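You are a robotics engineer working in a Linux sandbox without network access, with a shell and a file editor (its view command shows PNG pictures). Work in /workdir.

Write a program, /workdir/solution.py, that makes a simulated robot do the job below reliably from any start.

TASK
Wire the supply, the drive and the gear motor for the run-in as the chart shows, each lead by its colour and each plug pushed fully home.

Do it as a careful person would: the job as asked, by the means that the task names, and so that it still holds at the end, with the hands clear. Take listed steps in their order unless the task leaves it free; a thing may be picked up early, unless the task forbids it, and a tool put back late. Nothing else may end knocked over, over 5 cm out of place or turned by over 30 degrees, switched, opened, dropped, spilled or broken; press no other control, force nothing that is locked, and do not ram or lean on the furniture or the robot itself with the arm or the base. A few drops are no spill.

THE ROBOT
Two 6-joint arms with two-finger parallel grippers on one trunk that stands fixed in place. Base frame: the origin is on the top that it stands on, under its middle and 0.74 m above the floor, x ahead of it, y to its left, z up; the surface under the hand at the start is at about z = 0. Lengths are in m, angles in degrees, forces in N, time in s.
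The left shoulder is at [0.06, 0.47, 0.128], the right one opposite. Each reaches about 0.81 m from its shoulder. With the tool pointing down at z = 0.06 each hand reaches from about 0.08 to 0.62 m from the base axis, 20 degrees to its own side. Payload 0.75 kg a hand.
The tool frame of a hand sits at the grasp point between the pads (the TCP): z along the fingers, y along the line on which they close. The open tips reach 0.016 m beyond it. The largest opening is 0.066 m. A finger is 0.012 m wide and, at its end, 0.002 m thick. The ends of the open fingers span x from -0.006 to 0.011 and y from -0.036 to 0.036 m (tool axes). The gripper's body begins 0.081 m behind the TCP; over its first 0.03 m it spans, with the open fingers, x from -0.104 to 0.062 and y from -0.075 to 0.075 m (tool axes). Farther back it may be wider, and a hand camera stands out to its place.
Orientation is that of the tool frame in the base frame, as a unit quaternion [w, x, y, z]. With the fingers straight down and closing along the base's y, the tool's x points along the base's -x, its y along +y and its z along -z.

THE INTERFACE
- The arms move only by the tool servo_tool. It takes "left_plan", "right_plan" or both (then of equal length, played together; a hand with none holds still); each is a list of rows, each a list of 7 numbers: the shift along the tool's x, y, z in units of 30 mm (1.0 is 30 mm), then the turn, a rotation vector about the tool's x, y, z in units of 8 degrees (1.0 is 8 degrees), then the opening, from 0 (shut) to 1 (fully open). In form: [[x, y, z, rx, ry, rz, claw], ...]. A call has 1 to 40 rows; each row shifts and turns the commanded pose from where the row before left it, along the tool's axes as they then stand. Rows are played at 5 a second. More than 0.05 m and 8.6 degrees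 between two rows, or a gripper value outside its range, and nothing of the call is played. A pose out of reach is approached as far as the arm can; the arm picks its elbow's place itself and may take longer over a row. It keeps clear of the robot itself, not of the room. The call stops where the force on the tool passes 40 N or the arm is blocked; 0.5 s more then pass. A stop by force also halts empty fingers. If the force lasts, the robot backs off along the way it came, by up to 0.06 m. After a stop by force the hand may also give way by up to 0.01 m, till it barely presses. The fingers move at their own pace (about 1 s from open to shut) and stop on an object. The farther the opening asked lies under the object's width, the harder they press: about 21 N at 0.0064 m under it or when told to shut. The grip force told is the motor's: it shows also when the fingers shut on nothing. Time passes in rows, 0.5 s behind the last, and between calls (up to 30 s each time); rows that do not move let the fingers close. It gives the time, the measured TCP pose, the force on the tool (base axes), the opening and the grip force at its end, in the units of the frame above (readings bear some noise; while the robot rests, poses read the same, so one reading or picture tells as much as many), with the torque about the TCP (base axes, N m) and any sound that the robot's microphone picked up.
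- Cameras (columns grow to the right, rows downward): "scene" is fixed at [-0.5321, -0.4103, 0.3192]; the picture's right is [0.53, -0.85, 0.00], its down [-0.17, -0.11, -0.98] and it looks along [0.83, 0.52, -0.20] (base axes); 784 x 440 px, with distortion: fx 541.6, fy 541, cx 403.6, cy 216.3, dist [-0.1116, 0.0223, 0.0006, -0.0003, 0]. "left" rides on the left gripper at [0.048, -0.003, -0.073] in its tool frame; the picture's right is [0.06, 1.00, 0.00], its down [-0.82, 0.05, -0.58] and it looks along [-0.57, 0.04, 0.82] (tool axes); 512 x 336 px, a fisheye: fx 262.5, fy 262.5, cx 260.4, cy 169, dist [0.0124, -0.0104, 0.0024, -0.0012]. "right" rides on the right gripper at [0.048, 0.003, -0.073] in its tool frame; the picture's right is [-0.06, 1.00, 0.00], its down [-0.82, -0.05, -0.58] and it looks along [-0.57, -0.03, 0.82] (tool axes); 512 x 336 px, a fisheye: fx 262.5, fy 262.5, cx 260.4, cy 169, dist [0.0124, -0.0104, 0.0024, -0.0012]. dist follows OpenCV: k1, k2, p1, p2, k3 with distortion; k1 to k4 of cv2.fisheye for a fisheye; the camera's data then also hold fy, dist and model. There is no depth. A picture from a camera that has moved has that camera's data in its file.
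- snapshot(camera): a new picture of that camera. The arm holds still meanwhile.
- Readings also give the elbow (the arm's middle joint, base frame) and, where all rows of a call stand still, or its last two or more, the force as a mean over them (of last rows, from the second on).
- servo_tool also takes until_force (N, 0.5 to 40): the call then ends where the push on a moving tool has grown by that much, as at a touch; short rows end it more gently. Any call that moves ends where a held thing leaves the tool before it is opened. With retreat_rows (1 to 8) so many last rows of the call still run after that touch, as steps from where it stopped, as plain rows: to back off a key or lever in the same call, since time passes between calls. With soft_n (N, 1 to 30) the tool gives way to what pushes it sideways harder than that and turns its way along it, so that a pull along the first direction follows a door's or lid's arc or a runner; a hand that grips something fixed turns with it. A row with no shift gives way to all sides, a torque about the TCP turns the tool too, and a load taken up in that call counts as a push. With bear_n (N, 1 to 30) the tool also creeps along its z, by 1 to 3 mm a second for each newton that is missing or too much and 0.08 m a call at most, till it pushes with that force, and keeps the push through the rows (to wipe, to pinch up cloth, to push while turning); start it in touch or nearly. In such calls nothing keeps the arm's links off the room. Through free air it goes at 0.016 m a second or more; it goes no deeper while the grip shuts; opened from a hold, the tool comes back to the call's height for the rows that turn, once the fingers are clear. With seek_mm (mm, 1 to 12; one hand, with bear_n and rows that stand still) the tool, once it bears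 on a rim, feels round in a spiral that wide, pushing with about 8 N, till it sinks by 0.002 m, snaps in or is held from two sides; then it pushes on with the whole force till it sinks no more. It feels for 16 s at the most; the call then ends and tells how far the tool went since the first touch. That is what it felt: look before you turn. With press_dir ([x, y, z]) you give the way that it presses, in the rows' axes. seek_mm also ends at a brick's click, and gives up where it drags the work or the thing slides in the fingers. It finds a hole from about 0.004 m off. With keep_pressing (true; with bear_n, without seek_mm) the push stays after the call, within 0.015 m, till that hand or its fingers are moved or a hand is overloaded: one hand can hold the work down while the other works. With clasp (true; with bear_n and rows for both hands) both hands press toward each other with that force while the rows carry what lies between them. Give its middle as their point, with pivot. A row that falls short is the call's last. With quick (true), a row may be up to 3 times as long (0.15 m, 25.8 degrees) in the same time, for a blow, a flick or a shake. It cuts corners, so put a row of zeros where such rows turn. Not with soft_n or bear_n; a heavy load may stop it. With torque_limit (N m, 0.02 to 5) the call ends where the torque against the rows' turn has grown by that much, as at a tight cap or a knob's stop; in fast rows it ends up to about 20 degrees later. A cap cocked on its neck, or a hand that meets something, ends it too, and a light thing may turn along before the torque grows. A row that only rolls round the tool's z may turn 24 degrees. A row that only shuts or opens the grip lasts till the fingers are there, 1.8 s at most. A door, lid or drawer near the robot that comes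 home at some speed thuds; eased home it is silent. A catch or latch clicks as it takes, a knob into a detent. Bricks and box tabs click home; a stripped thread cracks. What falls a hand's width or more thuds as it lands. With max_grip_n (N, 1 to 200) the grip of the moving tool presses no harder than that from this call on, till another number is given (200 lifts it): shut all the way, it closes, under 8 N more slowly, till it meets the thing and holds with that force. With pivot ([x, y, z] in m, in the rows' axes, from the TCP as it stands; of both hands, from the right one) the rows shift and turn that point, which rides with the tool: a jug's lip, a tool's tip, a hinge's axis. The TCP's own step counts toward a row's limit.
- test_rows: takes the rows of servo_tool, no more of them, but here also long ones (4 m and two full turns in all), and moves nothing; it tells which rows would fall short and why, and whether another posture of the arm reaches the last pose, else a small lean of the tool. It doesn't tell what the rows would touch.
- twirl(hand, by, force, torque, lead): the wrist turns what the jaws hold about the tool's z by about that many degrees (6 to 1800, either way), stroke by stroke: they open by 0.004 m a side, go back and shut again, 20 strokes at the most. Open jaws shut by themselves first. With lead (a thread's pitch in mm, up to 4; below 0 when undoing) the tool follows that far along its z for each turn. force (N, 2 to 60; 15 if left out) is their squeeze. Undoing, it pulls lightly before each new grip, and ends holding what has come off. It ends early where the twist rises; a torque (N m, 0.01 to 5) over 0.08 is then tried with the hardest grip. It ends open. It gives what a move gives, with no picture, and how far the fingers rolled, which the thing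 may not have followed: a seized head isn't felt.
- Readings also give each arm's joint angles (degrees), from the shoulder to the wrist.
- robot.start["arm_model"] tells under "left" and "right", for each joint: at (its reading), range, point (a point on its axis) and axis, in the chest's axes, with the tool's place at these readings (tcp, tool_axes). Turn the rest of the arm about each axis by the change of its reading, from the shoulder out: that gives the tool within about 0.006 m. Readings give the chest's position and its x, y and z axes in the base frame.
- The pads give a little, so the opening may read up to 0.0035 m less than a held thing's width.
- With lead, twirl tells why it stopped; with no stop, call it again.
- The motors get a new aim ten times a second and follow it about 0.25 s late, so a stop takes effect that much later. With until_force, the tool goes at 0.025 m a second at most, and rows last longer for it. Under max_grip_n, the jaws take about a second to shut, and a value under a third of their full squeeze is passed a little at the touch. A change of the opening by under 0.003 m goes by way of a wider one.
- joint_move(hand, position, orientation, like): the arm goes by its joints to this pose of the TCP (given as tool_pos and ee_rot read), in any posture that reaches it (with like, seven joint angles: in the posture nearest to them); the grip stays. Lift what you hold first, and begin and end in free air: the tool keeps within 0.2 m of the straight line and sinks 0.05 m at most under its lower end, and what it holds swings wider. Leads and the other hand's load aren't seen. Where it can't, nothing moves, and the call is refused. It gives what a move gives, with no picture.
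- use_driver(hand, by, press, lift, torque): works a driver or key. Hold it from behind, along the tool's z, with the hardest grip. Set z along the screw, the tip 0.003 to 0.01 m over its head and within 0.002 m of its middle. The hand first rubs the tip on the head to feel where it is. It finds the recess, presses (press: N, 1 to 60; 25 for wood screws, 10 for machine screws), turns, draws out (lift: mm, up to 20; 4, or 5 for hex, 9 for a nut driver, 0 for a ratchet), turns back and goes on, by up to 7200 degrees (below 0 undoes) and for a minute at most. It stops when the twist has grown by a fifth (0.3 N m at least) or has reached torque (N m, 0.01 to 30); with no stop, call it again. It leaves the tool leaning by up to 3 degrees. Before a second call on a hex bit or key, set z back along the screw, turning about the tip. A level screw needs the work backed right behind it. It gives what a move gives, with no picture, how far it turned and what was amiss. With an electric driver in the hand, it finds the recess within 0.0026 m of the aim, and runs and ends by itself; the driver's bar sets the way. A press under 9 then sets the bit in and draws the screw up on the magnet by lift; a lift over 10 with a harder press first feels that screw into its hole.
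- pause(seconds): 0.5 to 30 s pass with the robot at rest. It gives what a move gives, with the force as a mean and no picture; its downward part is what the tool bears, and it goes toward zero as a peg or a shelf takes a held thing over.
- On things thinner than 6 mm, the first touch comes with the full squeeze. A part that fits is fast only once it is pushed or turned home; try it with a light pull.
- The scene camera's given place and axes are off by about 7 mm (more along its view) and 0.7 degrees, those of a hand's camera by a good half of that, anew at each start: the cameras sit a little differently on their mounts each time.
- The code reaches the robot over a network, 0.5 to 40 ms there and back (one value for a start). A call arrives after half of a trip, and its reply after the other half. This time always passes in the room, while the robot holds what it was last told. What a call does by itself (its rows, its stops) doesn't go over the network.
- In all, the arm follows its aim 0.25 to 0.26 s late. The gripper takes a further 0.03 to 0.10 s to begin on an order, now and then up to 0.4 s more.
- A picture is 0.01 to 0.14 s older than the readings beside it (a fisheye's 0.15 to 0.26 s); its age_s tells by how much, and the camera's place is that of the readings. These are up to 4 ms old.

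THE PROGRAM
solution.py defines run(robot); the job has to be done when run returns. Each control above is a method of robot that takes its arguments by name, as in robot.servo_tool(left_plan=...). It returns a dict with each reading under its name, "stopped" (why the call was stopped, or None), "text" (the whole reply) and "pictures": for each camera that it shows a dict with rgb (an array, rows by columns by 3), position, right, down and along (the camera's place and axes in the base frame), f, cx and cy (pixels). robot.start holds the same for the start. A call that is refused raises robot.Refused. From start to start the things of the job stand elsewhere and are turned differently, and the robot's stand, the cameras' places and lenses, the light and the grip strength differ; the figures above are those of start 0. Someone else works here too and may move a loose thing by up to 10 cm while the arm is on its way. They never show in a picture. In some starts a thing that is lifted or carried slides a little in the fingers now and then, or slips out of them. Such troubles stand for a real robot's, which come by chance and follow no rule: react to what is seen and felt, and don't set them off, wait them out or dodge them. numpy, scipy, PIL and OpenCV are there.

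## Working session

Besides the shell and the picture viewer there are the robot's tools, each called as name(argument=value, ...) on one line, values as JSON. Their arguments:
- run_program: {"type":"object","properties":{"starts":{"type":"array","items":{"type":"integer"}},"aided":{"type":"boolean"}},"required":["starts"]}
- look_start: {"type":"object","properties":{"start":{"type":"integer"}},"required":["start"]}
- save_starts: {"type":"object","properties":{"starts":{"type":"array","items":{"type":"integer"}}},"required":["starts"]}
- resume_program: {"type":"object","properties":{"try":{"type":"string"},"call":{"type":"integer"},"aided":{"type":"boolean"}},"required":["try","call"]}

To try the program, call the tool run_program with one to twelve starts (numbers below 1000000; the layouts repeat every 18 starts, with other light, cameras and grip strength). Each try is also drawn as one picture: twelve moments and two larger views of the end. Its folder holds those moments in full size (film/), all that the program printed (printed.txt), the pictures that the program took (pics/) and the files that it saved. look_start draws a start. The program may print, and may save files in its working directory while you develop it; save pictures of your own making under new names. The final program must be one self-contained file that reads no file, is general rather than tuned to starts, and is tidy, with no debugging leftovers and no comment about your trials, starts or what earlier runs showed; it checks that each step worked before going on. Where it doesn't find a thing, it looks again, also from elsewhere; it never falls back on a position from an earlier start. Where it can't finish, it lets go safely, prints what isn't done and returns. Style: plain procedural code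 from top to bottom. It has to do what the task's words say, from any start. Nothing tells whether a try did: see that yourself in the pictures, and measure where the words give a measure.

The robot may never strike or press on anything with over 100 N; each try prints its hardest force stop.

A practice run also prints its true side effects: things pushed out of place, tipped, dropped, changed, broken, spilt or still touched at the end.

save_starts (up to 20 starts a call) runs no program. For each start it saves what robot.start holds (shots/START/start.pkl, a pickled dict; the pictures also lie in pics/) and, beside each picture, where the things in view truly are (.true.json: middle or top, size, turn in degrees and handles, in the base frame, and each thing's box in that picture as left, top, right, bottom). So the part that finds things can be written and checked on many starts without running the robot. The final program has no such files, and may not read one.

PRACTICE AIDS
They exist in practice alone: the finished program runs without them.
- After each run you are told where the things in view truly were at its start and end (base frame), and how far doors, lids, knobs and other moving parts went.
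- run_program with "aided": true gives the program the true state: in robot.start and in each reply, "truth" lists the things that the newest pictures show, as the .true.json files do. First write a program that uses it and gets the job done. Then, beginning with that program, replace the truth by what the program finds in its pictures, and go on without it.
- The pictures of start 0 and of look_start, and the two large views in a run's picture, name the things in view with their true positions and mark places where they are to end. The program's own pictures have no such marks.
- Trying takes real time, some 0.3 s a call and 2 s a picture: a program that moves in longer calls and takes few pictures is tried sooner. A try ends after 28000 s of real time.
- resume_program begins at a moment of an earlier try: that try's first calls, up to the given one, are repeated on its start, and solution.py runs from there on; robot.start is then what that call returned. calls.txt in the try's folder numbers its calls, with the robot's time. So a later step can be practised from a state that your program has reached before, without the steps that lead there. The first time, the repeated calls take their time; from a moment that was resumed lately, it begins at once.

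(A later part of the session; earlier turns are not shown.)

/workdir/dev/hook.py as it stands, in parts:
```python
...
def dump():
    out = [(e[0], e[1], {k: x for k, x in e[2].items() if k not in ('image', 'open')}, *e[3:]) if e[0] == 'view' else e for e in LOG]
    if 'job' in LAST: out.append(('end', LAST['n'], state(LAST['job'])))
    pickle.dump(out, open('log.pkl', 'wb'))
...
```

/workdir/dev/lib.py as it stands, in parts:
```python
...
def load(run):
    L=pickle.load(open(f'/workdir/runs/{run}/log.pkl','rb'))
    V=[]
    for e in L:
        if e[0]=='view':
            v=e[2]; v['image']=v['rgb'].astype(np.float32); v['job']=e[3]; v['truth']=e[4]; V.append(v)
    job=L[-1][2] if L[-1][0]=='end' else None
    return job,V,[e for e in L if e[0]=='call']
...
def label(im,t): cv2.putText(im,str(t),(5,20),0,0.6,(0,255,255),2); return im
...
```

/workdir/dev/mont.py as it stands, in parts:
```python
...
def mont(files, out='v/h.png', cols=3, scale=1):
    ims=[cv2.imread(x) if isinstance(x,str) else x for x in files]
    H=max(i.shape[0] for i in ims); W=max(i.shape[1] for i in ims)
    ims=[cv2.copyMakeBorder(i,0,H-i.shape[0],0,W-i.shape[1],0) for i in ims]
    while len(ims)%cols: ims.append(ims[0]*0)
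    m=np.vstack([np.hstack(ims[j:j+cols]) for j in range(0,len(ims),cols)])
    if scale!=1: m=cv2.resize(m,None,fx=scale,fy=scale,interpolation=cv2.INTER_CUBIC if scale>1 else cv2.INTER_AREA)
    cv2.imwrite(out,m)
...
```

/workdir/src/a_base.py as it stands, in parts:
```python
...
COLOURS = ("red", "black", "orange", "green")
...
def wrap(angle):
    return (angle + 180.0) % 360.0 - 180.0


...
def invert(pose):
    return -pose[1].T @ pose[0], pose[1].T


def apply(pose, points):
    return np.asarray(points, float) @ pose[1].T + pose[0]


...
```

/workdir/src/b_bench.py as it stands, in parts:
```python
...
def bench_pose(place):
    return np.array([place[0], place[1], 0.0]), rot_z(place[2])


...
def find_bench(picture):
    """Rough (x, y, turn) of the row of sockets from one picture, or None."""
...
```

View /workdir/runs/021_start1/film.png

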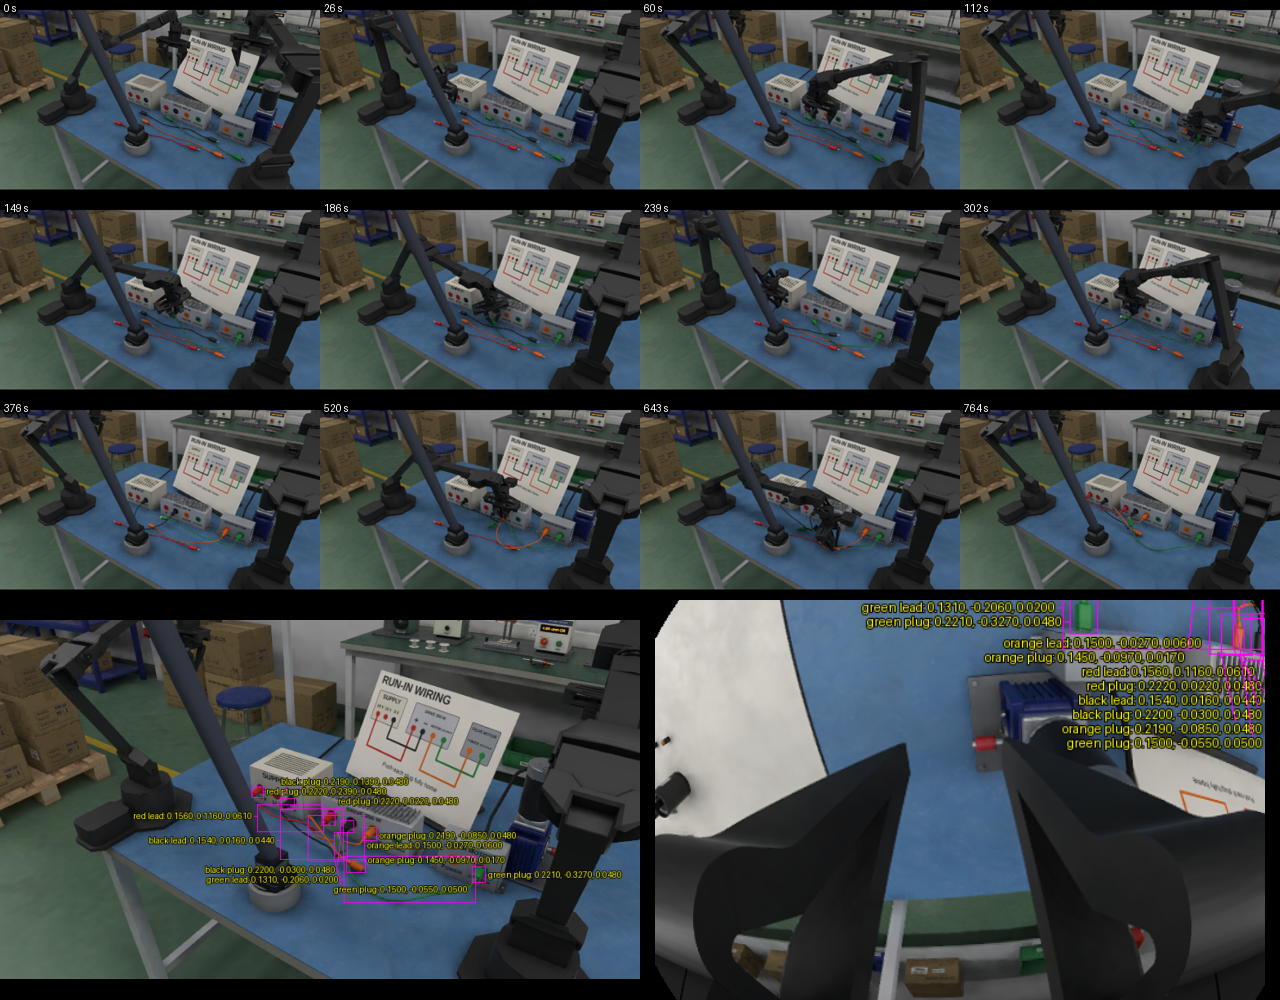

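```bash
cd /workdir; grep -v "^checkpoint" runs/021_start1/printed.txt | grep  "   push\|seat\|tip" | cut -c1-140 | awk 'NR<=100'; cat dev/mont.py
```

```text
[47]    tip [-27.7  -0.5   1.1] off [ 0.1 -0.2 -0.3]
[51]    push 2 [ 2.3  0.6 -0.7] [-4.9 -5.7  1.5] [0. 0. 0.]
[52]    push 5 [ 4.5  0.2 -0.8] [-3.2 -2.9 -0.7] [0. 0. 0.]
[53]    push 9 [ 7.5  0.  -0.9] [-9.3 -8.   5.7] [ 0.  -0.3  0.5]
[54]    push 13 [ 9.4  0.3 -0.7] [-8.3 -1.9 -3.5] [ 0.  -0.4  1.1]
[55]    push 17 [12.3 -0.  -0.7] [-11.3  -3.7  -0.2] [ 0.  -0.8  1.4]
[56]    seat [14.9 -0.2 -3.3] [ 5.2  1.9 -5.9]
[119]    tip [-28.7   0.8  -0.6] off [ 0.1  0.3 -0.2]
[126]    push 2 [0.7 0.  0.2] [-1.9  8.9 -0.2] [0. 0. 0.]
[127]    push 5 [ 2.1 -0.2  0.1] [-5.   7.8  4.1] [0. 0. 0.]
[128]    push 8 [ 6.  -0.1  0. ] [-5.9 10.1  4. ] [0. 0. 0.]
[129]    push 12 [ 7.5 -0.2  0.3] [-8.8  8.9  4.3] [ 0.   0.2 -0.1]
[130]    push 16 [ 8.6  0.  -0.2] [-11.4   9.3   5.9] [ 0.   0.4 -0.4]
[131]    push 20 [12.6 -0.  -0.2] [-9.4  7.7  4. ] [ 0.   0.5 -0.5]
[132]    seat [13.  -0.4 -0.8] [-21.5  16.9  10.7]
[150]    tip [-27.9  -1.1  -0.4] off [ 0.1 -0.1 -0.2]
[155]    push 2 [1.2 0.1 0.1] [-3.1 -9.7  0.4] [0. 0. 0.]
[156]    push 5 [ 2.3  0.  -0. ] [-3.9 -9.   1. ] [0. 0. 0.]
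[157]    push 8 [ 3.5  0.2 -0.1] [ -6.3 -12.8   3.8] [0. 0. 0.]
[158]    push 12 [ 6.7 -0.  -0.2] [ -6.1 -12.8   2.3] [ 0.  -0.2  0. ]
[159]    push 16 [ 7.9 -0.1 -0. ] [-7.6 -8.5  6.4] [ 0.  -0.4 -0.1]
[160]    push 20 [ 8.7 -0.   0.1] [-10.8 -16.    5.1] [ 0.  -0.5 -0.3]
[161]    push 24 [13.1 -0.  -0.5] [-12.1 -18.7   4.8] [ 0.  -0.6 -0.5]
[162]    seat [13.1  0.  -0.6] [-13.3 -12.1   7.9]
[181]    tip [-27.3  -2.5   0.8] off [ 0.5 -0.7 -0.4]
[188]    push 2 [ 0.9  0.6 -0.1] [-6.1 -3.1  1. ] [0. 0. 0.]
[189]    push 5 [ 2.9  0.5 -0.2] [-9.2 -6.8  4.2] [0. 0. 0.]
[190]    push 8 [ 3.8  0.3 -0.5] [-11.3  -7.5   4.3] [ 0.  -0.3 -0. ]
[191]    push 12 [ 7.6  0.7 -0.2] [-10.1  -3.5   3. ] [ 0.  -0.6  0.1]
[192]    seat [ 9.   0.7 -1.9] [-32.4 -13.5  16. ]
[210]    tip [-25.6  -1.1   0.7] off [-0.5  0.  -0.2]
[217]    push 2 [-0.   0.4 -0.6] [-4.  13.7  0.6] [0. 0. 0.]
[218]    push 5 [ 1.3  0.4 -0.7] [-3.5 10.   0.9] [0. 0. 0.]
[219]    push 8 [ 1.7  0.3 -0.7] [-6.6 13.8  2.9] [0. 0. 0.]
[220]    tip [0.4 0.  1.1] off [-0.1  0.5 -0.6]
[222]    tip [-25.3  -0.8   0.8] off [-0.2  0.5 -0.4]
[229]    push 2 [-0.2  0.1  0.4] [-2.8  9.   1.4] [0. 0. 0.]
[230]    push 5 [ 0.6 -0.4  0.2] [-3.7 13.3  1.8] [0. 0. 0.]
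[231]    push 8 [ 1.9 -0.2  0.5] [-8.5 23.2  0.2] [0. 0. 0.]
[232]    push 11 [ 1.9 -0.2  0.4] [-8.8  8.4  8.6] [0. 0. 0.]
[233]    tip [ 0.5 -0.1  1.8] off [ 0.3  0.6 -0.4]
[235]    tip [-26.5  -0.3   0. ] off [-0.3  0.2 -0.1]
[242]    push 2 [-1.4 -1.8  1.9] [-4.9 16.2 -1.5] [0. 0. 0.]
[243]    push 5 [-1.2 -2.4  1.6] [-4.9 14.  -0.4] [0. 0. 0.]
[244]    tip [-0.6 -2.4  2.7] off [-0.   0.4 -0.6]
[246]    tip [-25.1   0.1   1.4] off [ 0.   0.2 -0.4]
[252]    push 2 [-1.1 -0.2  0.2] [-4.3 16.5  3.6] [0. 0. 0.]
[253]    push 5 [-1.  -0.   0.4] [-6.8 23.9 -0.2] [0. 0. 0.]
[254]    tip [-0.5 -0.3 -1.4] off [ 0.1  0.7 -0.6]
[256]    tip [-27.3  -1.2   1.4] off [-0.3  0.3 -0.2]
[263]    push 2 [ 0.3 -2.5  1.2] [-3.8 16.7 -1.9] [0. 0. 0.]
[264]    push 5 [ 0.9 -1.2 -0.9] [-1.5 -3.  -4.5] [0. 0. 0.]
[265]    tip [0.2 0.1 0. ] off [-0.3  0.3 -0.4]
[267]    tip [-26.2  -1.9   2.8] off [-0.4  0.3 -0.3]
[272]    push 2 [ 0.6 -0.3  0.1] [-4.5 20.9 -1.3] [0. 0. 0.]
[273]    push 5 [ 0.5 -0.7 -0. ] [-5.2  4.8  3.1] [0. 0. 0.]
[274]    tip [ 0.1 -1.9  0.2] off [ 0.1  0.4 -0.5]
[294]    tip [-30.2  -3.6  -1.5] off [-0.   0.5 -1.2]
[301]    push 2 [-0.6 -0.6  2.3] [-5.8 24.8 -1.8] [0. 0. 0.]
[302]    push 5 [ 0.9 -0.5  2. ] [ -0.4 -12.7   0.4] [0. 0. 0.]
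[303]    push 8 [ 1.7 -0.7  2.1] [-6.8 23.2 -1.7] [0. 0. 0.]
[304]    push 11 [ 1.9 -0.7  2.1] [-7.3 11.6  5.3] [0. 0. 0.]
[305]    tip [0.7 0.5 2.8] off [ 0.1  0.5 -0.4]
[307]    tip [-28.8  -2.    2.6] off [-0.4  0.4 -0.5]
[314]    push 2 [-0.6 -0.3  1.8] [-5.9 21.1 -0.1] [0. 0. 0.]
[315]    push 5 [-0.5 -0.3  1.7] [-7.5 21.4  1.1] [0. 0. 0.]
[316]    tip [0.3 0.5 1.2] off [-0.2  0.3 -0.5]
[318]    tip [-25.   -2.    0.7] off [-0.3  0.5  0.1]
[325]    push 2 [ 0.3 -1.5 -1. ] [-4.6 15.7  0. ] [0. 0. 0.]
[326]    push 5 [ 0.2 -0.9  0.4] [-2.9  1.5 -6. ] [0. 0. 0.]
[327]    tip [ 0.3 -0.2  2.4] off [ 0.1  0.5 -0.4]
[329]    tip [-27.6  -1.5   2.6] off [-0.3  0.3 -0.4]
[334]    push 2 [-0.7  0.   0.8] [-4.4 13.6  3. ] [0. 0. 0.]
[335]    push 5 [-0.4  0.1  0.6] [-3.7  0.4  3.7] [0. 0. 0.]
[336]    tip [ 0.2  0.6 -1.2] off [-0.2  0.4 -0.4]
[338]    tip [-27.6  -2.1   2.9] off [-0.1  0.5 -0.6]
[342]    push 2 [ 0.5 -0.8  0.4] [-2.3  7.4 -9. ] [0. 0. 0.]
[343]    push 5 [ 1.5 -1.1  0.2] [-4.6 -1.2  5.8] [0. 0. 0.]
[344]    push 8 [ 2.  -1.   0.5] [-7.3 22.8 -3.2] [0. 0. 0.]
[345]    tip [0.7 1.  2. ] off [ 0.1  0.5 -0.3]
[347]    tip [-28.9  -1.6   1.5] off [-0.3  0.4 -0.4]
[354]    push 2 [0.  1.3 0.4] [-5.4 23.3 -0.6] [0. 0. 0.]
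[355]    push 5 [0.1 1.2 0.2] [-6.1 14.7  5.4] [0. 0. 0.]
[356]    tip [0.3 0.2 0.7] off [-0.3  0.4 -0.5]
[376]    tip [-28.   -1.1   3.3] off [-0.2  0.2 -0.3]
[383]    push 2 [-0.  -0.1  1.5] [-0.5  2.3 -4.3] [0. 0. 0.]
[384]    push 5 [ 0.9 -0.1 -0.7] [-3.6 12.6  0.7] [0. 0. 0.]
[385]    push 8 [ 1.6 -0.1 -0.8] [-4.7  7.4  3.7] [0. 0. 0.]
[386]    push 11 [ 2.6  0.1 -1. ] [-5.4  3.1  4.2] [0. 0. 0.]
[387]    push 14 [ 3.7 -0.  -1.2] [-9.  21.6 -0.3] [ 0.  -0.   0.6]
[388]    push 18 [ 4.2 -0.1 -1.3] [-8.8 15.   3.3] [ 0.  -0.1  1.2]
[389]    push 22 [ 5.  -0.2 -1.1] [-10.5  12.3   4.8] [0.  0.  1.9]
[390]    push 26 [ 7.  -0.2 -1.4] [-10.1  14.6   1.5] [0.  0.  2.4]
[391]    push 30 [ 9.3 -0.2 -1.9] [-12.3  19.6   1.3] [0.  0.1 3. ]
[392]    seat [ 9.4 -0.2 -2. ] [-16.6  29.3   0.4]
[407]    tip [-29.3   0.2   2.3] off [-0.3  0.2 -0.4]
[412]    push 2 [ 1.2  0.4 -0.1] [-3.1  7.2  0.7] [0. 0. 0.]
[413]    push 5 [ 1.3  0.2 -0.1] [-6.5 10.9  1.6] [0. 0. 0.]
[414]    push 8 [ 3.6  0.4 -0.3] [-7.1 11.8  3.2] [0. 0. 0.]
[415]    push 12 [6.7 0.7 0. ] [-7.  10.3  1.6] [ 0.  -0.2  0.1]
import cv2,numpy as np,glob,sys
def mont(files, out='v/h.png', cols=3, scale=1):
    ims=[cv2.imread(x) if isinstance(x,str) else x for x in files]
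    H=max(i.shape[0] for i in ims); W=max(i.shape[1] for i in ims)
    ims=[cv2.copyMakeBorder(i,0,H-i.shape[0],0,W-i.shape[1],0) for i in ims]
    while len(ims)%cols: ims.append(ims[0]*0)
    m=np.vstack([np.hstack(ims[j:j+cols]) for j in range(0,len(ims),cols)])
    if scale!=1: m=cv2.resize(m,None,fx=scale,fy=scale,interpolation=cv2.INTER_CUBIC if scale>1 else cv2.INTER_AREA)
    cv2.imwrite(out,m)
if __name__=='__main__':
    f=[x for x in sorted(glob.glob(sys.argv[1]+'/pics/*.png')) if '/000_' not in x]
    if len(sys.argv)>2: f=eval('f['+sys.argv[2]+']')
    print([x.split('/')[-1] for x in f]); mont(f, cols=int(sys.argv[3]) if len(sys.argv)>3 else 3)
```

```bash
cd /workdir; export OMP_NUM_THREADS=1; cat > /tmp/v.py <<'E'
import sys; sys.path.insert(0,'/workdir/dev')
from lib import *
job,V,C=load(sys.argv[1])
ns=eval(sys.argv[2]); cols=int(sys.argv[3]) if len(sys.argv)>3 else 3
print([v['n'] for v in V])
ims=[label(np.clip(v['rgb'][...,::-1]*1.25,0,255).astype(np.uint8).copy(),'%d %s'%(v['n'],v['hand'])) for v in V if v['n'] in ns]
mont(ims,cols=cols)
E
python3 /tmp/v.py 021_start1 "[63,65,67,80,139,199,210,220,294,305,376,398]" 3
```

```text
[5, 7, 9, 11, 13, 15, 17, 19, 22, 24, 26, 28, 30, 32, 34, 36, 38, 40, 47, 60, 63, 65, 67, 80, 82, 84, 95, 97, 99, 110, 112, 119, 136, 139, 141, 143, 150, 166, 168, 170, 172, 174, 181, 196, 199, 201, 203, 210, 220, 222, 233, 235, 244, 246, 254, 256, 265, 267, 274, 283, 285, 287, 294, 305, 307, 316, 318, 327, 329, 336, 338, 345, 347, 356, 365, 367, 369, 376, 396, 398, 400, 407, 425, 427, 429, 431, 438, 454, 457, 459]
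```

View /workdir/v/h.png

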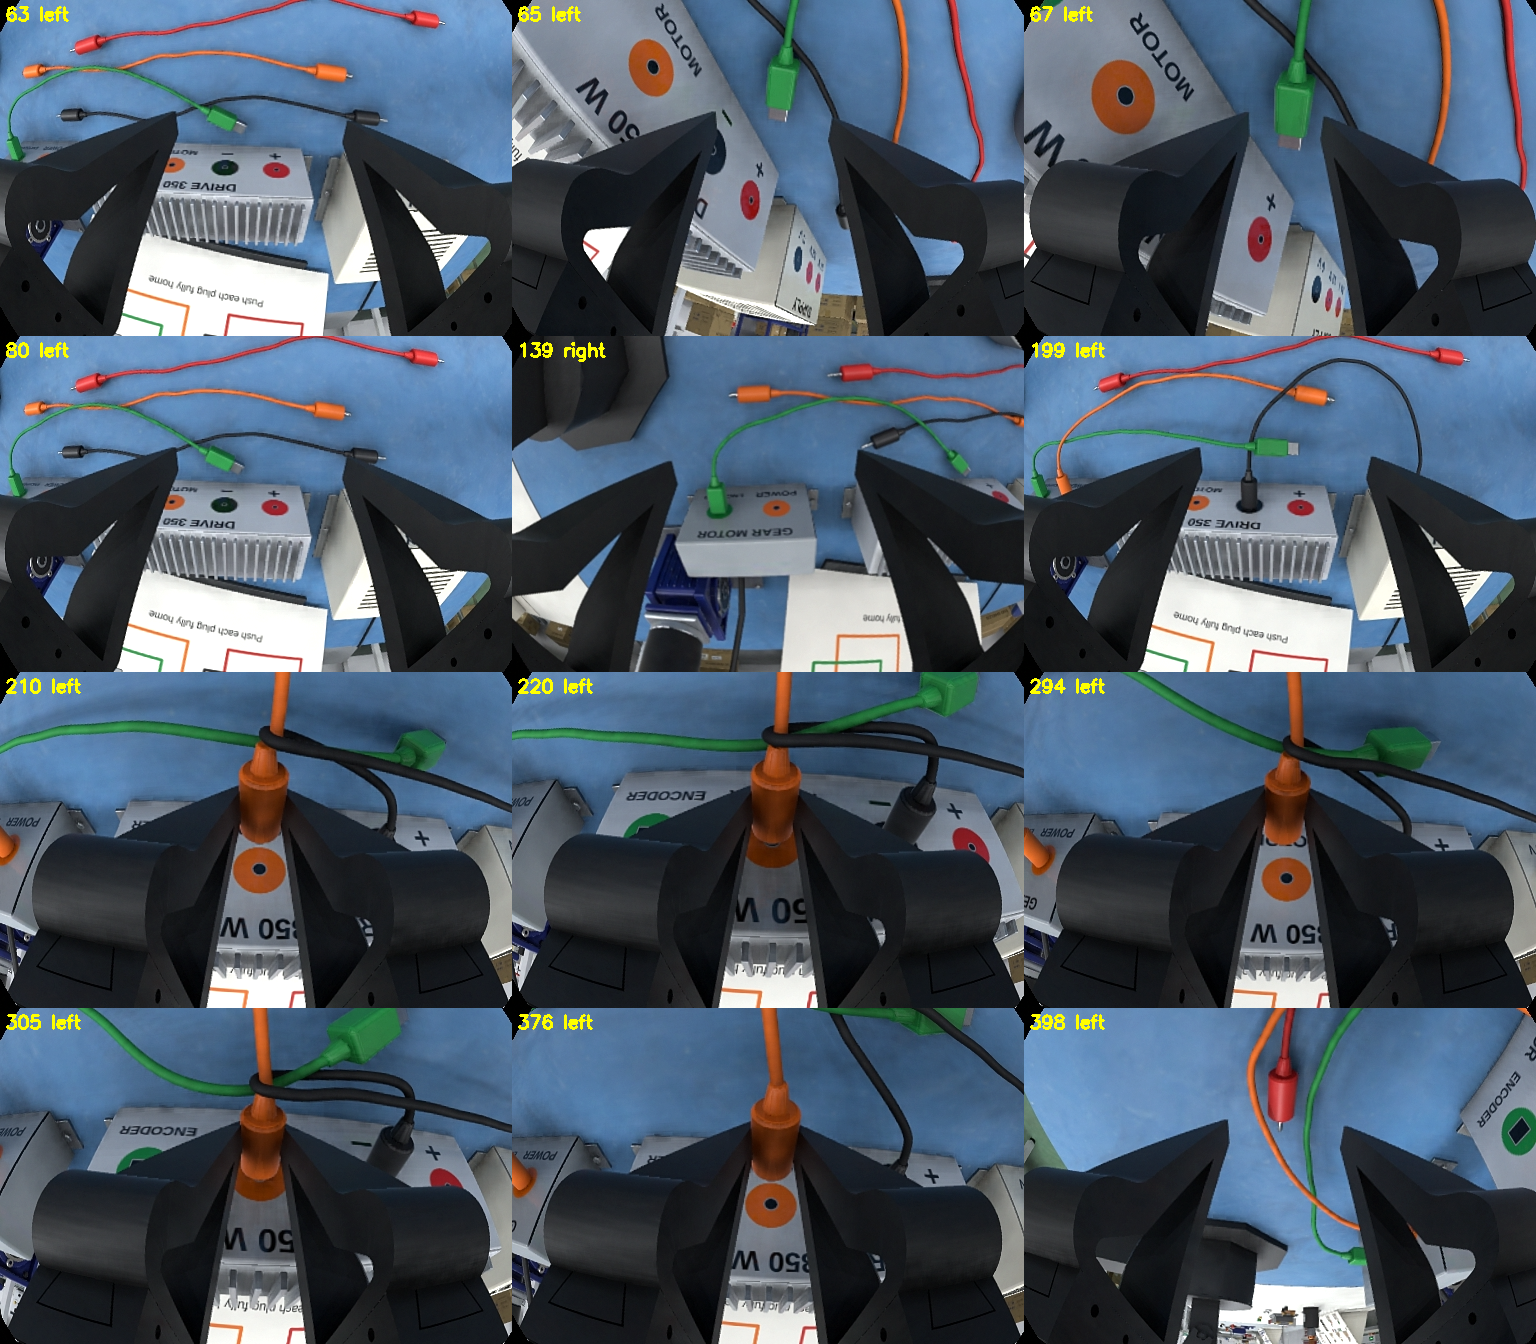

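```bash
cd /workdir; export OMP_NUM_THREADS=1; for s in 0 3 5; do echo "--- $s"; grep "GRIP\|survey\|!! \|lay down\|not there\|no " runs/021_start$s/printed.txt | grep -v snap | sed 's/np.float64//g; s/array//g; s/swing.pitch.roll//' | cut -c1-150; done
cat > /tmp/m.py <<'E'
import sys; sys.path.insert(0,'/workdir/dev')
from lib import *
ims=[]
for s in (0,3,5):
    f=sorted(glob.glob(f'/workdir/runs/021_start{s}/film/*.png'))
    for k in (0,-1): ims.append(cv2.imread(f[k]))
print(ims[0].shape)
mont(ims,cols=2)
E
python3 /tmp/m.py
```

```text
--- 0
[36] GRIP right black - body [-0.052 -0.137] -85  0 19 11 open 0.031 cost 0.5
[69] survey left -0.11 0.21 0 [(([-0.034,  0.212]), 68, (1.0))]
[69] GRIP left black 0 V body [-0.034  0.212] 68  -10 27 -11 open 0.034 cost 1.6
[98] GRIP left red + body [-0.123 -0.026] -94  0 19 0 open 0.031 cost 0.7
[130] survey left -0.11 0.21 0 [(([-0.062,  0.33 ]), 69, (1.0))]
[130] GRIP left red 24 V body [-0.062  0.33 ] 69  0 19 -5 open 0.031 cost 0.1
[155] GRIP right green ENCODER body [-0.188  0.118] 100  0 19 0 open 0.031 cost 1.4
   !! call 157 None [('right hand out of reach, approached as far as the arm can', "row 30 (row 30: the arm would meet the robot's body; short by 0.00
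   !! call 159 None [('right hand out of reach, approached as far as the arm can', "row 1 (row 1: the arm would meet the robot's body; short by 0.014 
[159] no way to the grip
[159] GRIP right orange MOTOR body [-0.153  0.153] 104  0 19 0 open 0.031 cost 1.8
[188] survey right -0.14 0.25 -20 [(([-0.214, -0.199]), 177, (1.0))]
[188] GRIP right orange motor POWER body [-0.214 -0.199] 177  -10 27 5 open 0.034 cost 1.8
[212] GRIP right green motor ENCODER body [-0.138 -0.231] -87  0 27 0 open 0.031 cost 0.4
[214] no longer in reach
[214] GRIP right green ENCODER body [-0.188  0.119] 98  -10 14 5 open 0.034 cost 3.7
[242] survey right -0.14 0.25 -20 [(([-0.138, -0.233]), -87, (1.0))]
[242] GRIP right green motor ENCODER body [-0.138 -0.233] -87  10 19 -5 open 0.034 cost 1.8
[259] survey right -0.11 0.21 0 [(([-0.12 , -0.272]), -87, (1.0))]
[259] GRIP right green motor ENCODER body [-0.12  -0.272] -87  0 27 0 open 0.031 cost 0.4
--- 3
[36] GRIP right orange motor POWER body [-0.109 -0.289] -99  0 27 0 open 0.031 cost 0.9
[65] survey left -0.11 0.06 0 [(([-0.025,  0.067]), 59, (1.0))]
[65] GRIP left orange MOTOR body [-0.025  0.067] 59  -10 27 -11 open 0.034 cost 2.3
[145] survey right -0.11 0.06 0 [(([-0.1  , -0.068]), 3, (1.0))]
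[145] GRIP right orange MOTOR body [-0.1   -0.068] 3  0 19 0 open 0.031 cost 0.2
[173] GRIP right black - body [-0.057 -0.1  ] -94  10 19 11 open 0.034 cost 1.2
[206] survey left -0.11 0.21 0 [(([-0.06 ,  0.256]), 89, (1.0))]
[206] GRIP left black 0 V body [-0.06   0.256] 89  -10 19 -11 open 0.034 cost 1.2
[233] GRIP left red 24 V body [-0.102  0.347] 87  0 19 0 open 0.031 cost 0.0
[262] survey left -0.11 0.06 0 [(([-0.123,  0.012]), -81, (1.0))]
[262] GRIP left red + body [-0.123  0.012] -81  0 19 0 open 0.031 cost 0.8
[289] GRIP right green motor ENCODER body [-0.178 -0.204] -94  10 19 -5 open 0.034 cost 1.1
[307] survey right -0.11 0.21 0 [(([-0.115, -0.239]), -85, (0.94))]
[309] survey right -0.14 0.25 -20 [(([-0.116, -0.24 ]), -89, (1.0))]
[311] survey right -0.11 0.06 0 [(([-0.116, -0.239]), -87, (0.97)), (([-0.168,  0.112]), 104, (0.86))]
[311] GRIP right green motor ENCODER body [-0.116 -0.239] -87  0 27 0 open 0.031 cost 0.4
[337] survey left -0.13 0.1 -20 [(([-0.167,  0.016]), 101, (0.9))]
[337] GRIP right green ENCODER body [-0.167  0.016] 101  0 27 -5 open 0.024 cost 1.3
   !! call 341 None [('right hand out of reach, approached as far as the arm can', "row 5 (row 5: the arm would meet the robot's body; short by 0.008 
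[341] GRIP right green ENCODER body [-0.164  0.017] 98  0 19 5 open 0.024 cost 2.3
   !! call 347 None [('right hand out of reach, approached as far as the arm can', "row 2 (row 2: the arm would meet the robot's body; short by 0.004 
[351] GRIP right green ENCODER body [-0.165  0.017] 98  10 14 11 open 0.034 cost 3.7
   !! call 356 None [('right hand out of reach, approached as far as the arm can', "row 3 (row 3: the arm would meet the robot's body; short by 0.006 
[360] GRIP right green None cable [-0.16 -0.02] 90  0 0 0 open 0.020 cost 3.4
[367] lay down at [-0.1189 -0.0309  0.0157] [81.8036  0.      0.    ]
[374] survey right -0.11 0.06 0 [(([-0.114,  0.   ]), 81, (0.93))]
[374] GRIP right green ENCODER body [-0.114  0.   ] 81  0 19 0 open 0.031 cost 0.0
--- 5
[36] GRIP right orange motor POWER body [-0.102 -0.139] -91  0 19 0 open 0.031 cost 0.0
[46] survey right -0.11 0.06 0 [(([-0.041, -0.19 ]), -89, (1.0))]
[49] survey left -0.11 0.06 0 [(([-0.042, -0.19 ]), -88, (1.0))]
[52] survey right -0.11 0.21 0 [(([-0.042, -0.19 ]), -88, (1.0))]
[54] survey right -0.13 0.1 -20 [(([-0.042, -0.191]), -88, (1.0))]
[57] survey left -0.11 0.21 0 [(([-0.042, -0.191]), -88, (1.0))]
[59] survey left -0.13 0.1 -20 [(([-0.042, -0.191]), -88, (1.0))]
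[62] survey right -0.14 0.25 -20 [(([-0.041, -0.19 ]), -88, (1.0))]
[65] survey left -0.14 0.25 -20 [(([-0.041, -0.19 ]), -88, (1.0))]
[68] survey right -0.12 0.1 0 [(([-0.042, -0.19 ]), -88, (0.98))]
[70] survey right -0.12 0.2 0 [(([-0.042, -0.19 ]), -88, (0.96))]
[73] survey left -0.12 0.1 0 [(([-0.042, -0.19 ]), -88, (0.96))]
[75] survey left -0.12 0.2 0 [(([-0.042, -0.19 ]), -88, (0.96))]
[75] GRIP right black - body [-0.042 -0.19 ] -88  10 19 11 open 0.034 cost 1.2
[87]    lost, or no room to push
[94] GRIP left orange MOTOR body [-0.023  0.194] 59  -10 27 -18 open 0.034 cost 2.7
[128] survey right -0.11 0.21 0 [(([-0.116, -0.132]), -107, (0.95))]
[128] GRIP right orange motor POWER body [-0.116 -0.132] -107  10 19 -11 open 0.027 cost 2.4
[154] GRIP left red 24 V body [-0.096  0.314] 83  0 19 0 open 0.031 cost 0.0
[157] not there
[157] GRIP right green ENCODER body [-0.194  0.211] 94  0 19 -18 open 0.031 cost 4.5
   !! call 160 None [('right hand out of reach, approached as far as the arm can', "row 2 (row 2: the arm would meet the robot's body; short by 0.013 
   !! call 162 None [('right hand out of reach, approached as far as the arm can', "row 1 (row 1: the arm would meet the robot's body; short by 0.017 
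[162] no way to the grip
[165] survey right -0.11 0.21 0 [(([-0.149, -0.149]), -138, (0.79))]
[167] survey right -0.11 0.06 0 [(([-0.075,  0.15 ]), 83, (1.0)), (([-0.149, -0.15 ]), -134, (0.93))]
[167] GRIP left black 0 V body [-0.075  0.15 ] 83  0 14 -5 open 0.031 cost 0.4
[200] survey right -0.13 0.1 -20 []
[202] survey right -0.14 0.25 -20 []
[204] survey right -0.11 0.21 0 [(([-0.124, -0.092]), -106, (0.79))]
[204] GRIP right black None cable [-0.112 -0.056] 80  0 0 0 open 0.013 cost 1.9
[211] lay down at [-0.0982 -0.0211  0.0157] [96.2077  0.      0.    ]
[218] survey right -0.11 0.06 0 [(([-0.1  , -0.063]), -91, (0.98))]
[218] GRIP right black - body [-0.1   -0.063] -91  0 19 -5 open 0.024 cost 2.1
   !! call 227 None [('heard', 'thud')]
[247] GRIP left red 24 V body [-0.097  0.271] 90  0 19 0 open 0.031 cost 0.0
[278] survey right -0.11 0.06 0 [(([-0.092,  0.031]), -70, (0.95))]
[278] GRIP right red + body [-0.092  0.031] -70  0 19 0 open 0.024 cost 1.7
[306] GRIP right green ENCODER body [-0.192  0.211] 97  0 19 0 open 0.031 cost 2.5
[333] survey right -0.13 0.1 -20 [(([-0.175, -0.145]), -83, (0.98))]
[333] GRIP right green motor ENCODER body [-0.175 -0.145] -83  0 19 -5 open 0.031 cost 0.4
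[350] survey right -0.11 0.06 0 [(([-0.121, -0.154]), -57, (0.96))]
[350] GRIP right green motor ENCODER body [-0.121 -0.154] -57  0 27 0 open 0.031 cost 0.4
(400, 640, 3)
```

View /workdir/v/h.png

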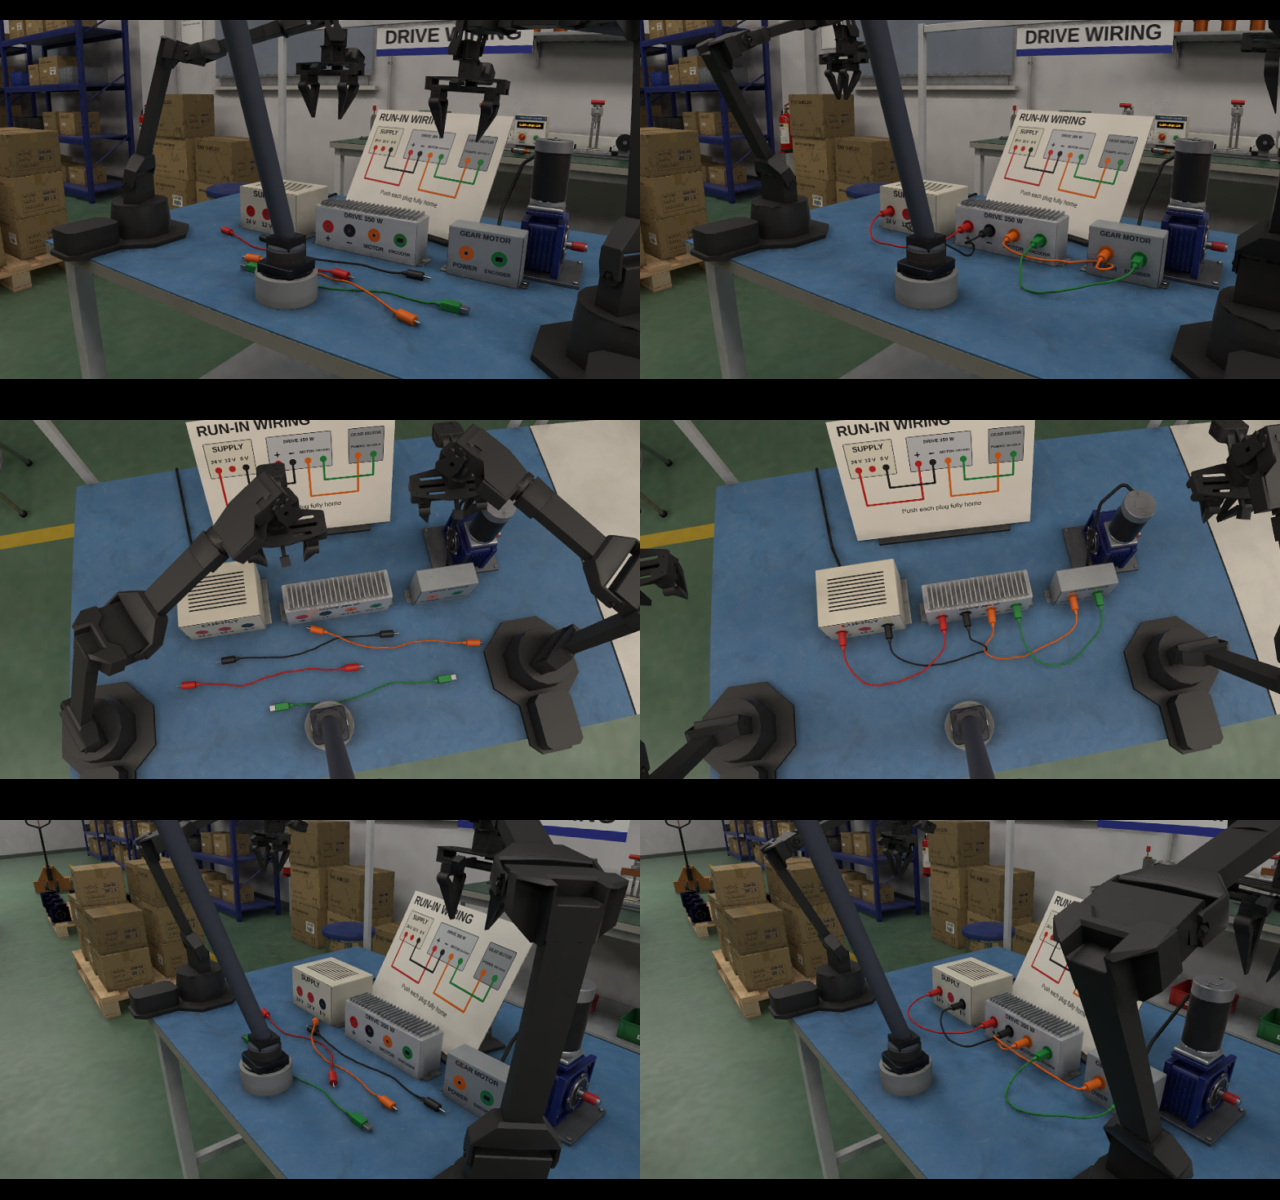

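```bash
cd /workdir; export OMP_NUM_THREADS=1; ls dev shots/0 shots/0/pics; python3 - <<'E'
import json,glob
d=json.load(open(glob.glob('/workdir/shots/3/pics/*scene*.true.json')[0]))
for t in (d if isinstance(d,list) else d.get('things',d)): print(t)
E
cat /tmp/a.py
```

```text
dev:
an6.py
an7.py
ba0.py
ba1.pkl
ba1.py
ba2.py
ba3.py
base.py
build.sh
cal_0.pkl
cal_009_start0.pkl
cal_009_start3.pkl
cal_009_start5.pkl
cal_1.pkl
cal_2.pkl
cam.py
discs0.py
e1.py
e2.py
e3.py
e4.py
e5.py
e6.py
edge.py
fake.py
hook.py
job5_0.pkl
job5_1.pkl
job5_2.pkl
joint.py
joint2.py
kin.py
lib.py
lin.pkl
mont.py
recal_all.py
steps.py
sub.py
t_bench.py
t_cal.py
t_plug.py
t_shape.py
t_shape2.py
t_z.py
wire.py
x1.py
x2.py
x3.py
x4.py
x5.py
xlib.py

shots/0:
pics
start.pkl

shots/0/pics:
000_left.json
000_left.png
000_left.true.json
000_right.json
000_right.png
000_right.true.json
000_scene.json
000_scene.png
000_scene.true.json
{'name': 'red lead', 'centre': [0.125, 0.109, 0.003], 'corners': [[0.132, 0.264, 0.008], [0.132, 0.264, 0.008], [0.117, -0.046, 0.008], [0.117, -0.046, 0.008]], 'top_z': 0.008, 'box': [245, 303, 417, 328]}
{'name': 'red plug', 'centre': [0.134, 0.289, 0.008], 'size': [0.015, 0.015, 0.054], 'yaw': -3.0, 'tilt': 90, 'foot_top_z': [0.0, 0.015], 'box': [215, 320, 246, 330]}
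{'name': 'red plug', 'centre': [0.116, -0.071, 0.008], 'size': [0.015, 0.015, 0.054], 'yaw': 177.0, 'tilt': 90, 'foot_top_z': [0.0, 0.015], 'box': [417, 298, 447, 308]}
{'name': 'black lead', 'centre': [0.175, 0.018, 0.003], 'corners': [[0.175, 0.173, 0.008], [0.175, 0.173, 0.008], [0.18, -0.136, 0.008], [0.18, -0.136, 0.008]], 'top_z': 0.008, 'box': [294, 262, 460, 293]}
{'name': 'black plug', 'centre': [0.175, 0.198, 0.008], 'size': [0.015, 0.015, 0.054], 'yaw': 0.0, 'tilt': 90, 'foot_top_z': [0.0, 0.015], 'box': [264, 288, 294, 300]}
{'name': 'black plug', 'centre': [0.178, -0.161, 0.008], 'size': [0.015, 0.015, 0.054], 'yaw': 175.0, 'tilt': 90, 'foot_top_z': [0.0, 0.015], 'box': [460, 257, 489, 267]}
{'name': 'orange lead', 'centre': [0.156, -0.173, 0.004], 'corners': [[0.202, -0.028, 0.01], [0.13, -0.325, 0.008], [0.13, -0.325, 0.008], [0.202, -0.028, 0.01]], 'top_z': 0.01, 'box': [401, 260, 566, 280]}
{'name': 'orange plug', 'centre': [0.212, -0.007, 0.008], 'size': [0.015, 0.015, 0.05], 'yaw': -24.0, 'tilt': 87, 'foot_top_z': [0.0, 0.017], 'box': [376, 251, 402, 264]}
{'name': 'orange plug', 'centre': [0.126, -0.348, 0.008], 'size': [0.015, 0.015, 0.05], 'yaw': 170.0, 'tilt': 90, 'foot_top_z': [0.0, 0.015], 'box': [566, 269, 592, 278]}
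{'name': 'green lead', 'centre': [0.057, -0.086, 0.003], 'corners': [[0.057, 0.069, 0.008], [0.057, 0.069, 0.008], [0.057, -0.24, 0.008], [0.057, -0.24, 0.008]], 'top_z': 0.008, 'box': [360, 318, 531, 350]}
{'name': 'green plug', 'centre': [0.057, 0.094, 0.008], 'size': [0.016, 0.015, 0.053], 'yaw': 0.0, 'tilt': 90, 'foot_top_z': [0.0, 0.015], 'box': [329, 345, 360, 358]}
{'name': 'green plug', 'centre': [0.057, -0.265, 0.008], 'size': [0.016, 0.015, 0.053], 'yaw': -180.0, 'tilt': 90, 'foot_top_z': [0.0, 0.015], 'box': [531, 311, 560, 324]}
{'name': 'wiring chart', 'centre': [0.529, -0.017, 0.142], 'size': [0.42, 0.165, 0.284], 'yaw': -92.0, 'tilt': 0, 'foot_top_z': [0.0, 0.284], 'box': [225, -24, 487, 146]}
import sys; sys.path.insert(0,'/workdir/dev')
from lib import *
for name in ('009_start0','009_start3','009_start5'):
    job=pickle.load(open(f'dev/cal_{name}.pkl','rb')); job.update(plugged=[],map={},lying={},chart=dict(CHART),failed=[])
    for c in COLOURS: forget(job,c)
    for h in HANDS: job[h]['load']=[]; job[h]['q']=raised_posture(h,np.zeros(6),0.32)
    for i,v in enumerate(job['views']):
        if i%8 in (0,1,6,7): notice(job,v)
    for c in COLOURS:
        for e in job["lying"][c][:1]:
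            keep=job["lying"][c]
            t=time.time(); g=plugging_grip(job,c); t1=time.time(); g2=None if g else shifting_grip(job,c)
            print(name,c,middle_of(e[0])[:2],round(heading_of(e[0])),'%.1f %.1f'%(t1-t,time.time()-t1)); print('    ',*(show_grip(g) if g else [None])); print('    ',*(show_grip(g2) if g2 else [None]), g2 and resting_pose(job,g2)[0], g2 and tool_angles(resting_pose(job,g2)[1]).round())
            job['lying'][c]=keep
```

```bash
cd /workdir; export OMP_NUM_THREADS=1; cat > dev/layouts.py <<'E'
import sys; sys.path.insert(0,'/workdir/dev')
from lib import *
out={}
for s in range(18):
    st=pickle.load(open(f'/workdir/shots/{s}/start.pkl','rb'))
    b=find_bench(st['pictures']['scene'])
    P={c:{} for c in COLOURS}
    for f in glob.glob(f'/workdir/shots/{s}/pics/*.true.json'):
        d=json.load(open(f))
        for t in (d if isinstance(d,list) else d.get('things',d)):
            if t['name'].endswith('plug'):
                p=apply(invert(bench_pose(b)),t['centre']); P[t['name'].split()[0]][tuple(t['centre'])]=(p,wrap(t['yaw']+90-b[2]))
    out[s]=(b,{c:sorted(P[c].values(),key=lambda e:-e[0][1]) for c in COLOURS})
    print('%2d'%s,np.round(b[:2]*1000).astype(int),' | '.join(c[:3]+' '+' '.join('(%4d %4d %4d)'%(p[0]*1000,p[1]*1000,h) for p,h in out[s][1][c]) for c in COLOURS))
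pickle.dump(out,open('/workdir/dev/layouts.pkl','wb'))
E
python3 dev/layouts.py
```

```text
 0 [222 -17] red ( -43  334   79) (-110  -20  -93) | bla ( -33  223   78) ( -38 -132  -84) | ora (-141  161  -85) (-194 -180  -97) | gre (-177  127   98) (-123 -224  -87)
 1 [254 -51] red (-188  220   97) (-143 -137  -83) | bla ( -65  174   89) ( -60 -182  -90) | ora (-112  121   87) (-125 -233  -92) | gre ( -35   50   75) (-102 -301  -98)
 2 [243 -56] red (-127  332   90) (-123  -27  -89) | bla ( -73  272   92) ( -28  -83  -78) | ora ( -93  137   96) ( -51 -216  -83) | gre (-181  267   84) (-216  -88  -95)
 3 [213 -57] red ( -78  345   86) ( -96  -13  -93) | bla ( -37  254   89) ( -34 -104  -95) | ora (   0   49   65) ( -87 -290 -100) | gre (-155  151   89) (-156 -207  -90)
 4 [232 -29] red (-166  187   84) (-203 -170  -95) | bla ( -53  185   94) ( -28 -173  -85) | ora ( -97  177   89) ( -64 -174  -77) | gre (-157   42  102) ( -82 -307  -77)
 5 [231 -59] red ( -88  316   82) (-129  -18 -122) | bla ( -46  167   91) ( -37 -191  -88) | ora ( -20  193   50) ( -98 -137  -91) | gre (-187  214   92) (-169 -144  -87)
 6 [246   6] red (-109  212   82) (-150 -145  -96) | bla ( -73  209   92) ( -60 -150  -87) | ora (-105  128   89) ( -76 -224  -83) | gre (-180  139   83) (-221 -218  -96)
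 7 [242 -48] red (-129  240   86) (-157 -116  -98) | bla ( -79  247   96) ( -39 -109  -83) | ora (-106  125   73) (-145 -204 -119) | gre (-188  234   86) (-211 -124  -93)
 8 [229 -73] red (-152  192   92) (-134 -167  -87) | bla ( -31  276   90) ( -29  -83  -89) | ora ( -94  143   93) ( -72 -211  -86) | gre (-166  288   84) (-201  -68  -95)
 9 [232 -57] red (-124  160   67) (-209 -184  -82) | bla ( -57  215   79) (-138 -133 -107) | ora ( -19   46   38) (-129 -271  -96) | gre (-175  171   89) (-165 -183  -92)
10 [239 -58] red (-116  294   89) (-121  -65  -90) | bla ( -76  224   96) ( -43 -129  -96) | ora ( -24   86   77) ( -31 -263  -88) | gre (-175  237   89) (-175 -121  -90)
11 [417   8] red (-129  243   79) (-197 -109 -100) | bla ( -49  156   93) ( -28 -202  -86) | ora ( -88  173   82) (-133 -178  -98) | gre (-175   57  106) ( -64 -278  -74)
12 [251 -60] red ( -65  318   75) (-154  -31 -103) | bla ( -40  181   85) ( -69 -177  -94) | ora ( -25  141   53) (-106 -192  -90) | gre (-193  141   94) (-166 -216  -85)
13 [226 -42] red (-121  229   92) (-105 -130  -87) | bla ( -44  154   93) ( -21 -204  -86) | ora ( -99  151   91) ( -90 -203  -88) | gre (-198  213   96) (-159 -143  -83)
14 [239  -6] red (-106  364   94) ( -75    6  -85) | bla ( -62  255   93) ( -42 -105  -86) | ora (-107  183   90) (-103 -172  -89) | gre (-202  154   94) (-176 -203  -85)
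15 [240 -65] red (-182  230   88) (-188 -129  -91) | bla ( -41  207   87) ( -53 -153  -91) | ora (-113  245   89) (-116 -109  -90) | gre ( -40   68   80) ( -99 -286  -99)
16 [233 -65] red ( -50  368   87) ( -69    9  -92) | bla ( -33  162   75) ( -54 -190  -96) | ora ( -97  176   89) (-103 -178  -91) | gre ( -26   55   77) ( -95 -294 -100)
17 [251 -12] red (-133  220   69) (-262 -115 -110) | bla ( -48  209   86) ( -89 -130 -124) | ora ( -28   83   82) ( -75 -269  -93) | gre (-182   80   86) (-214 -277  -93)
```

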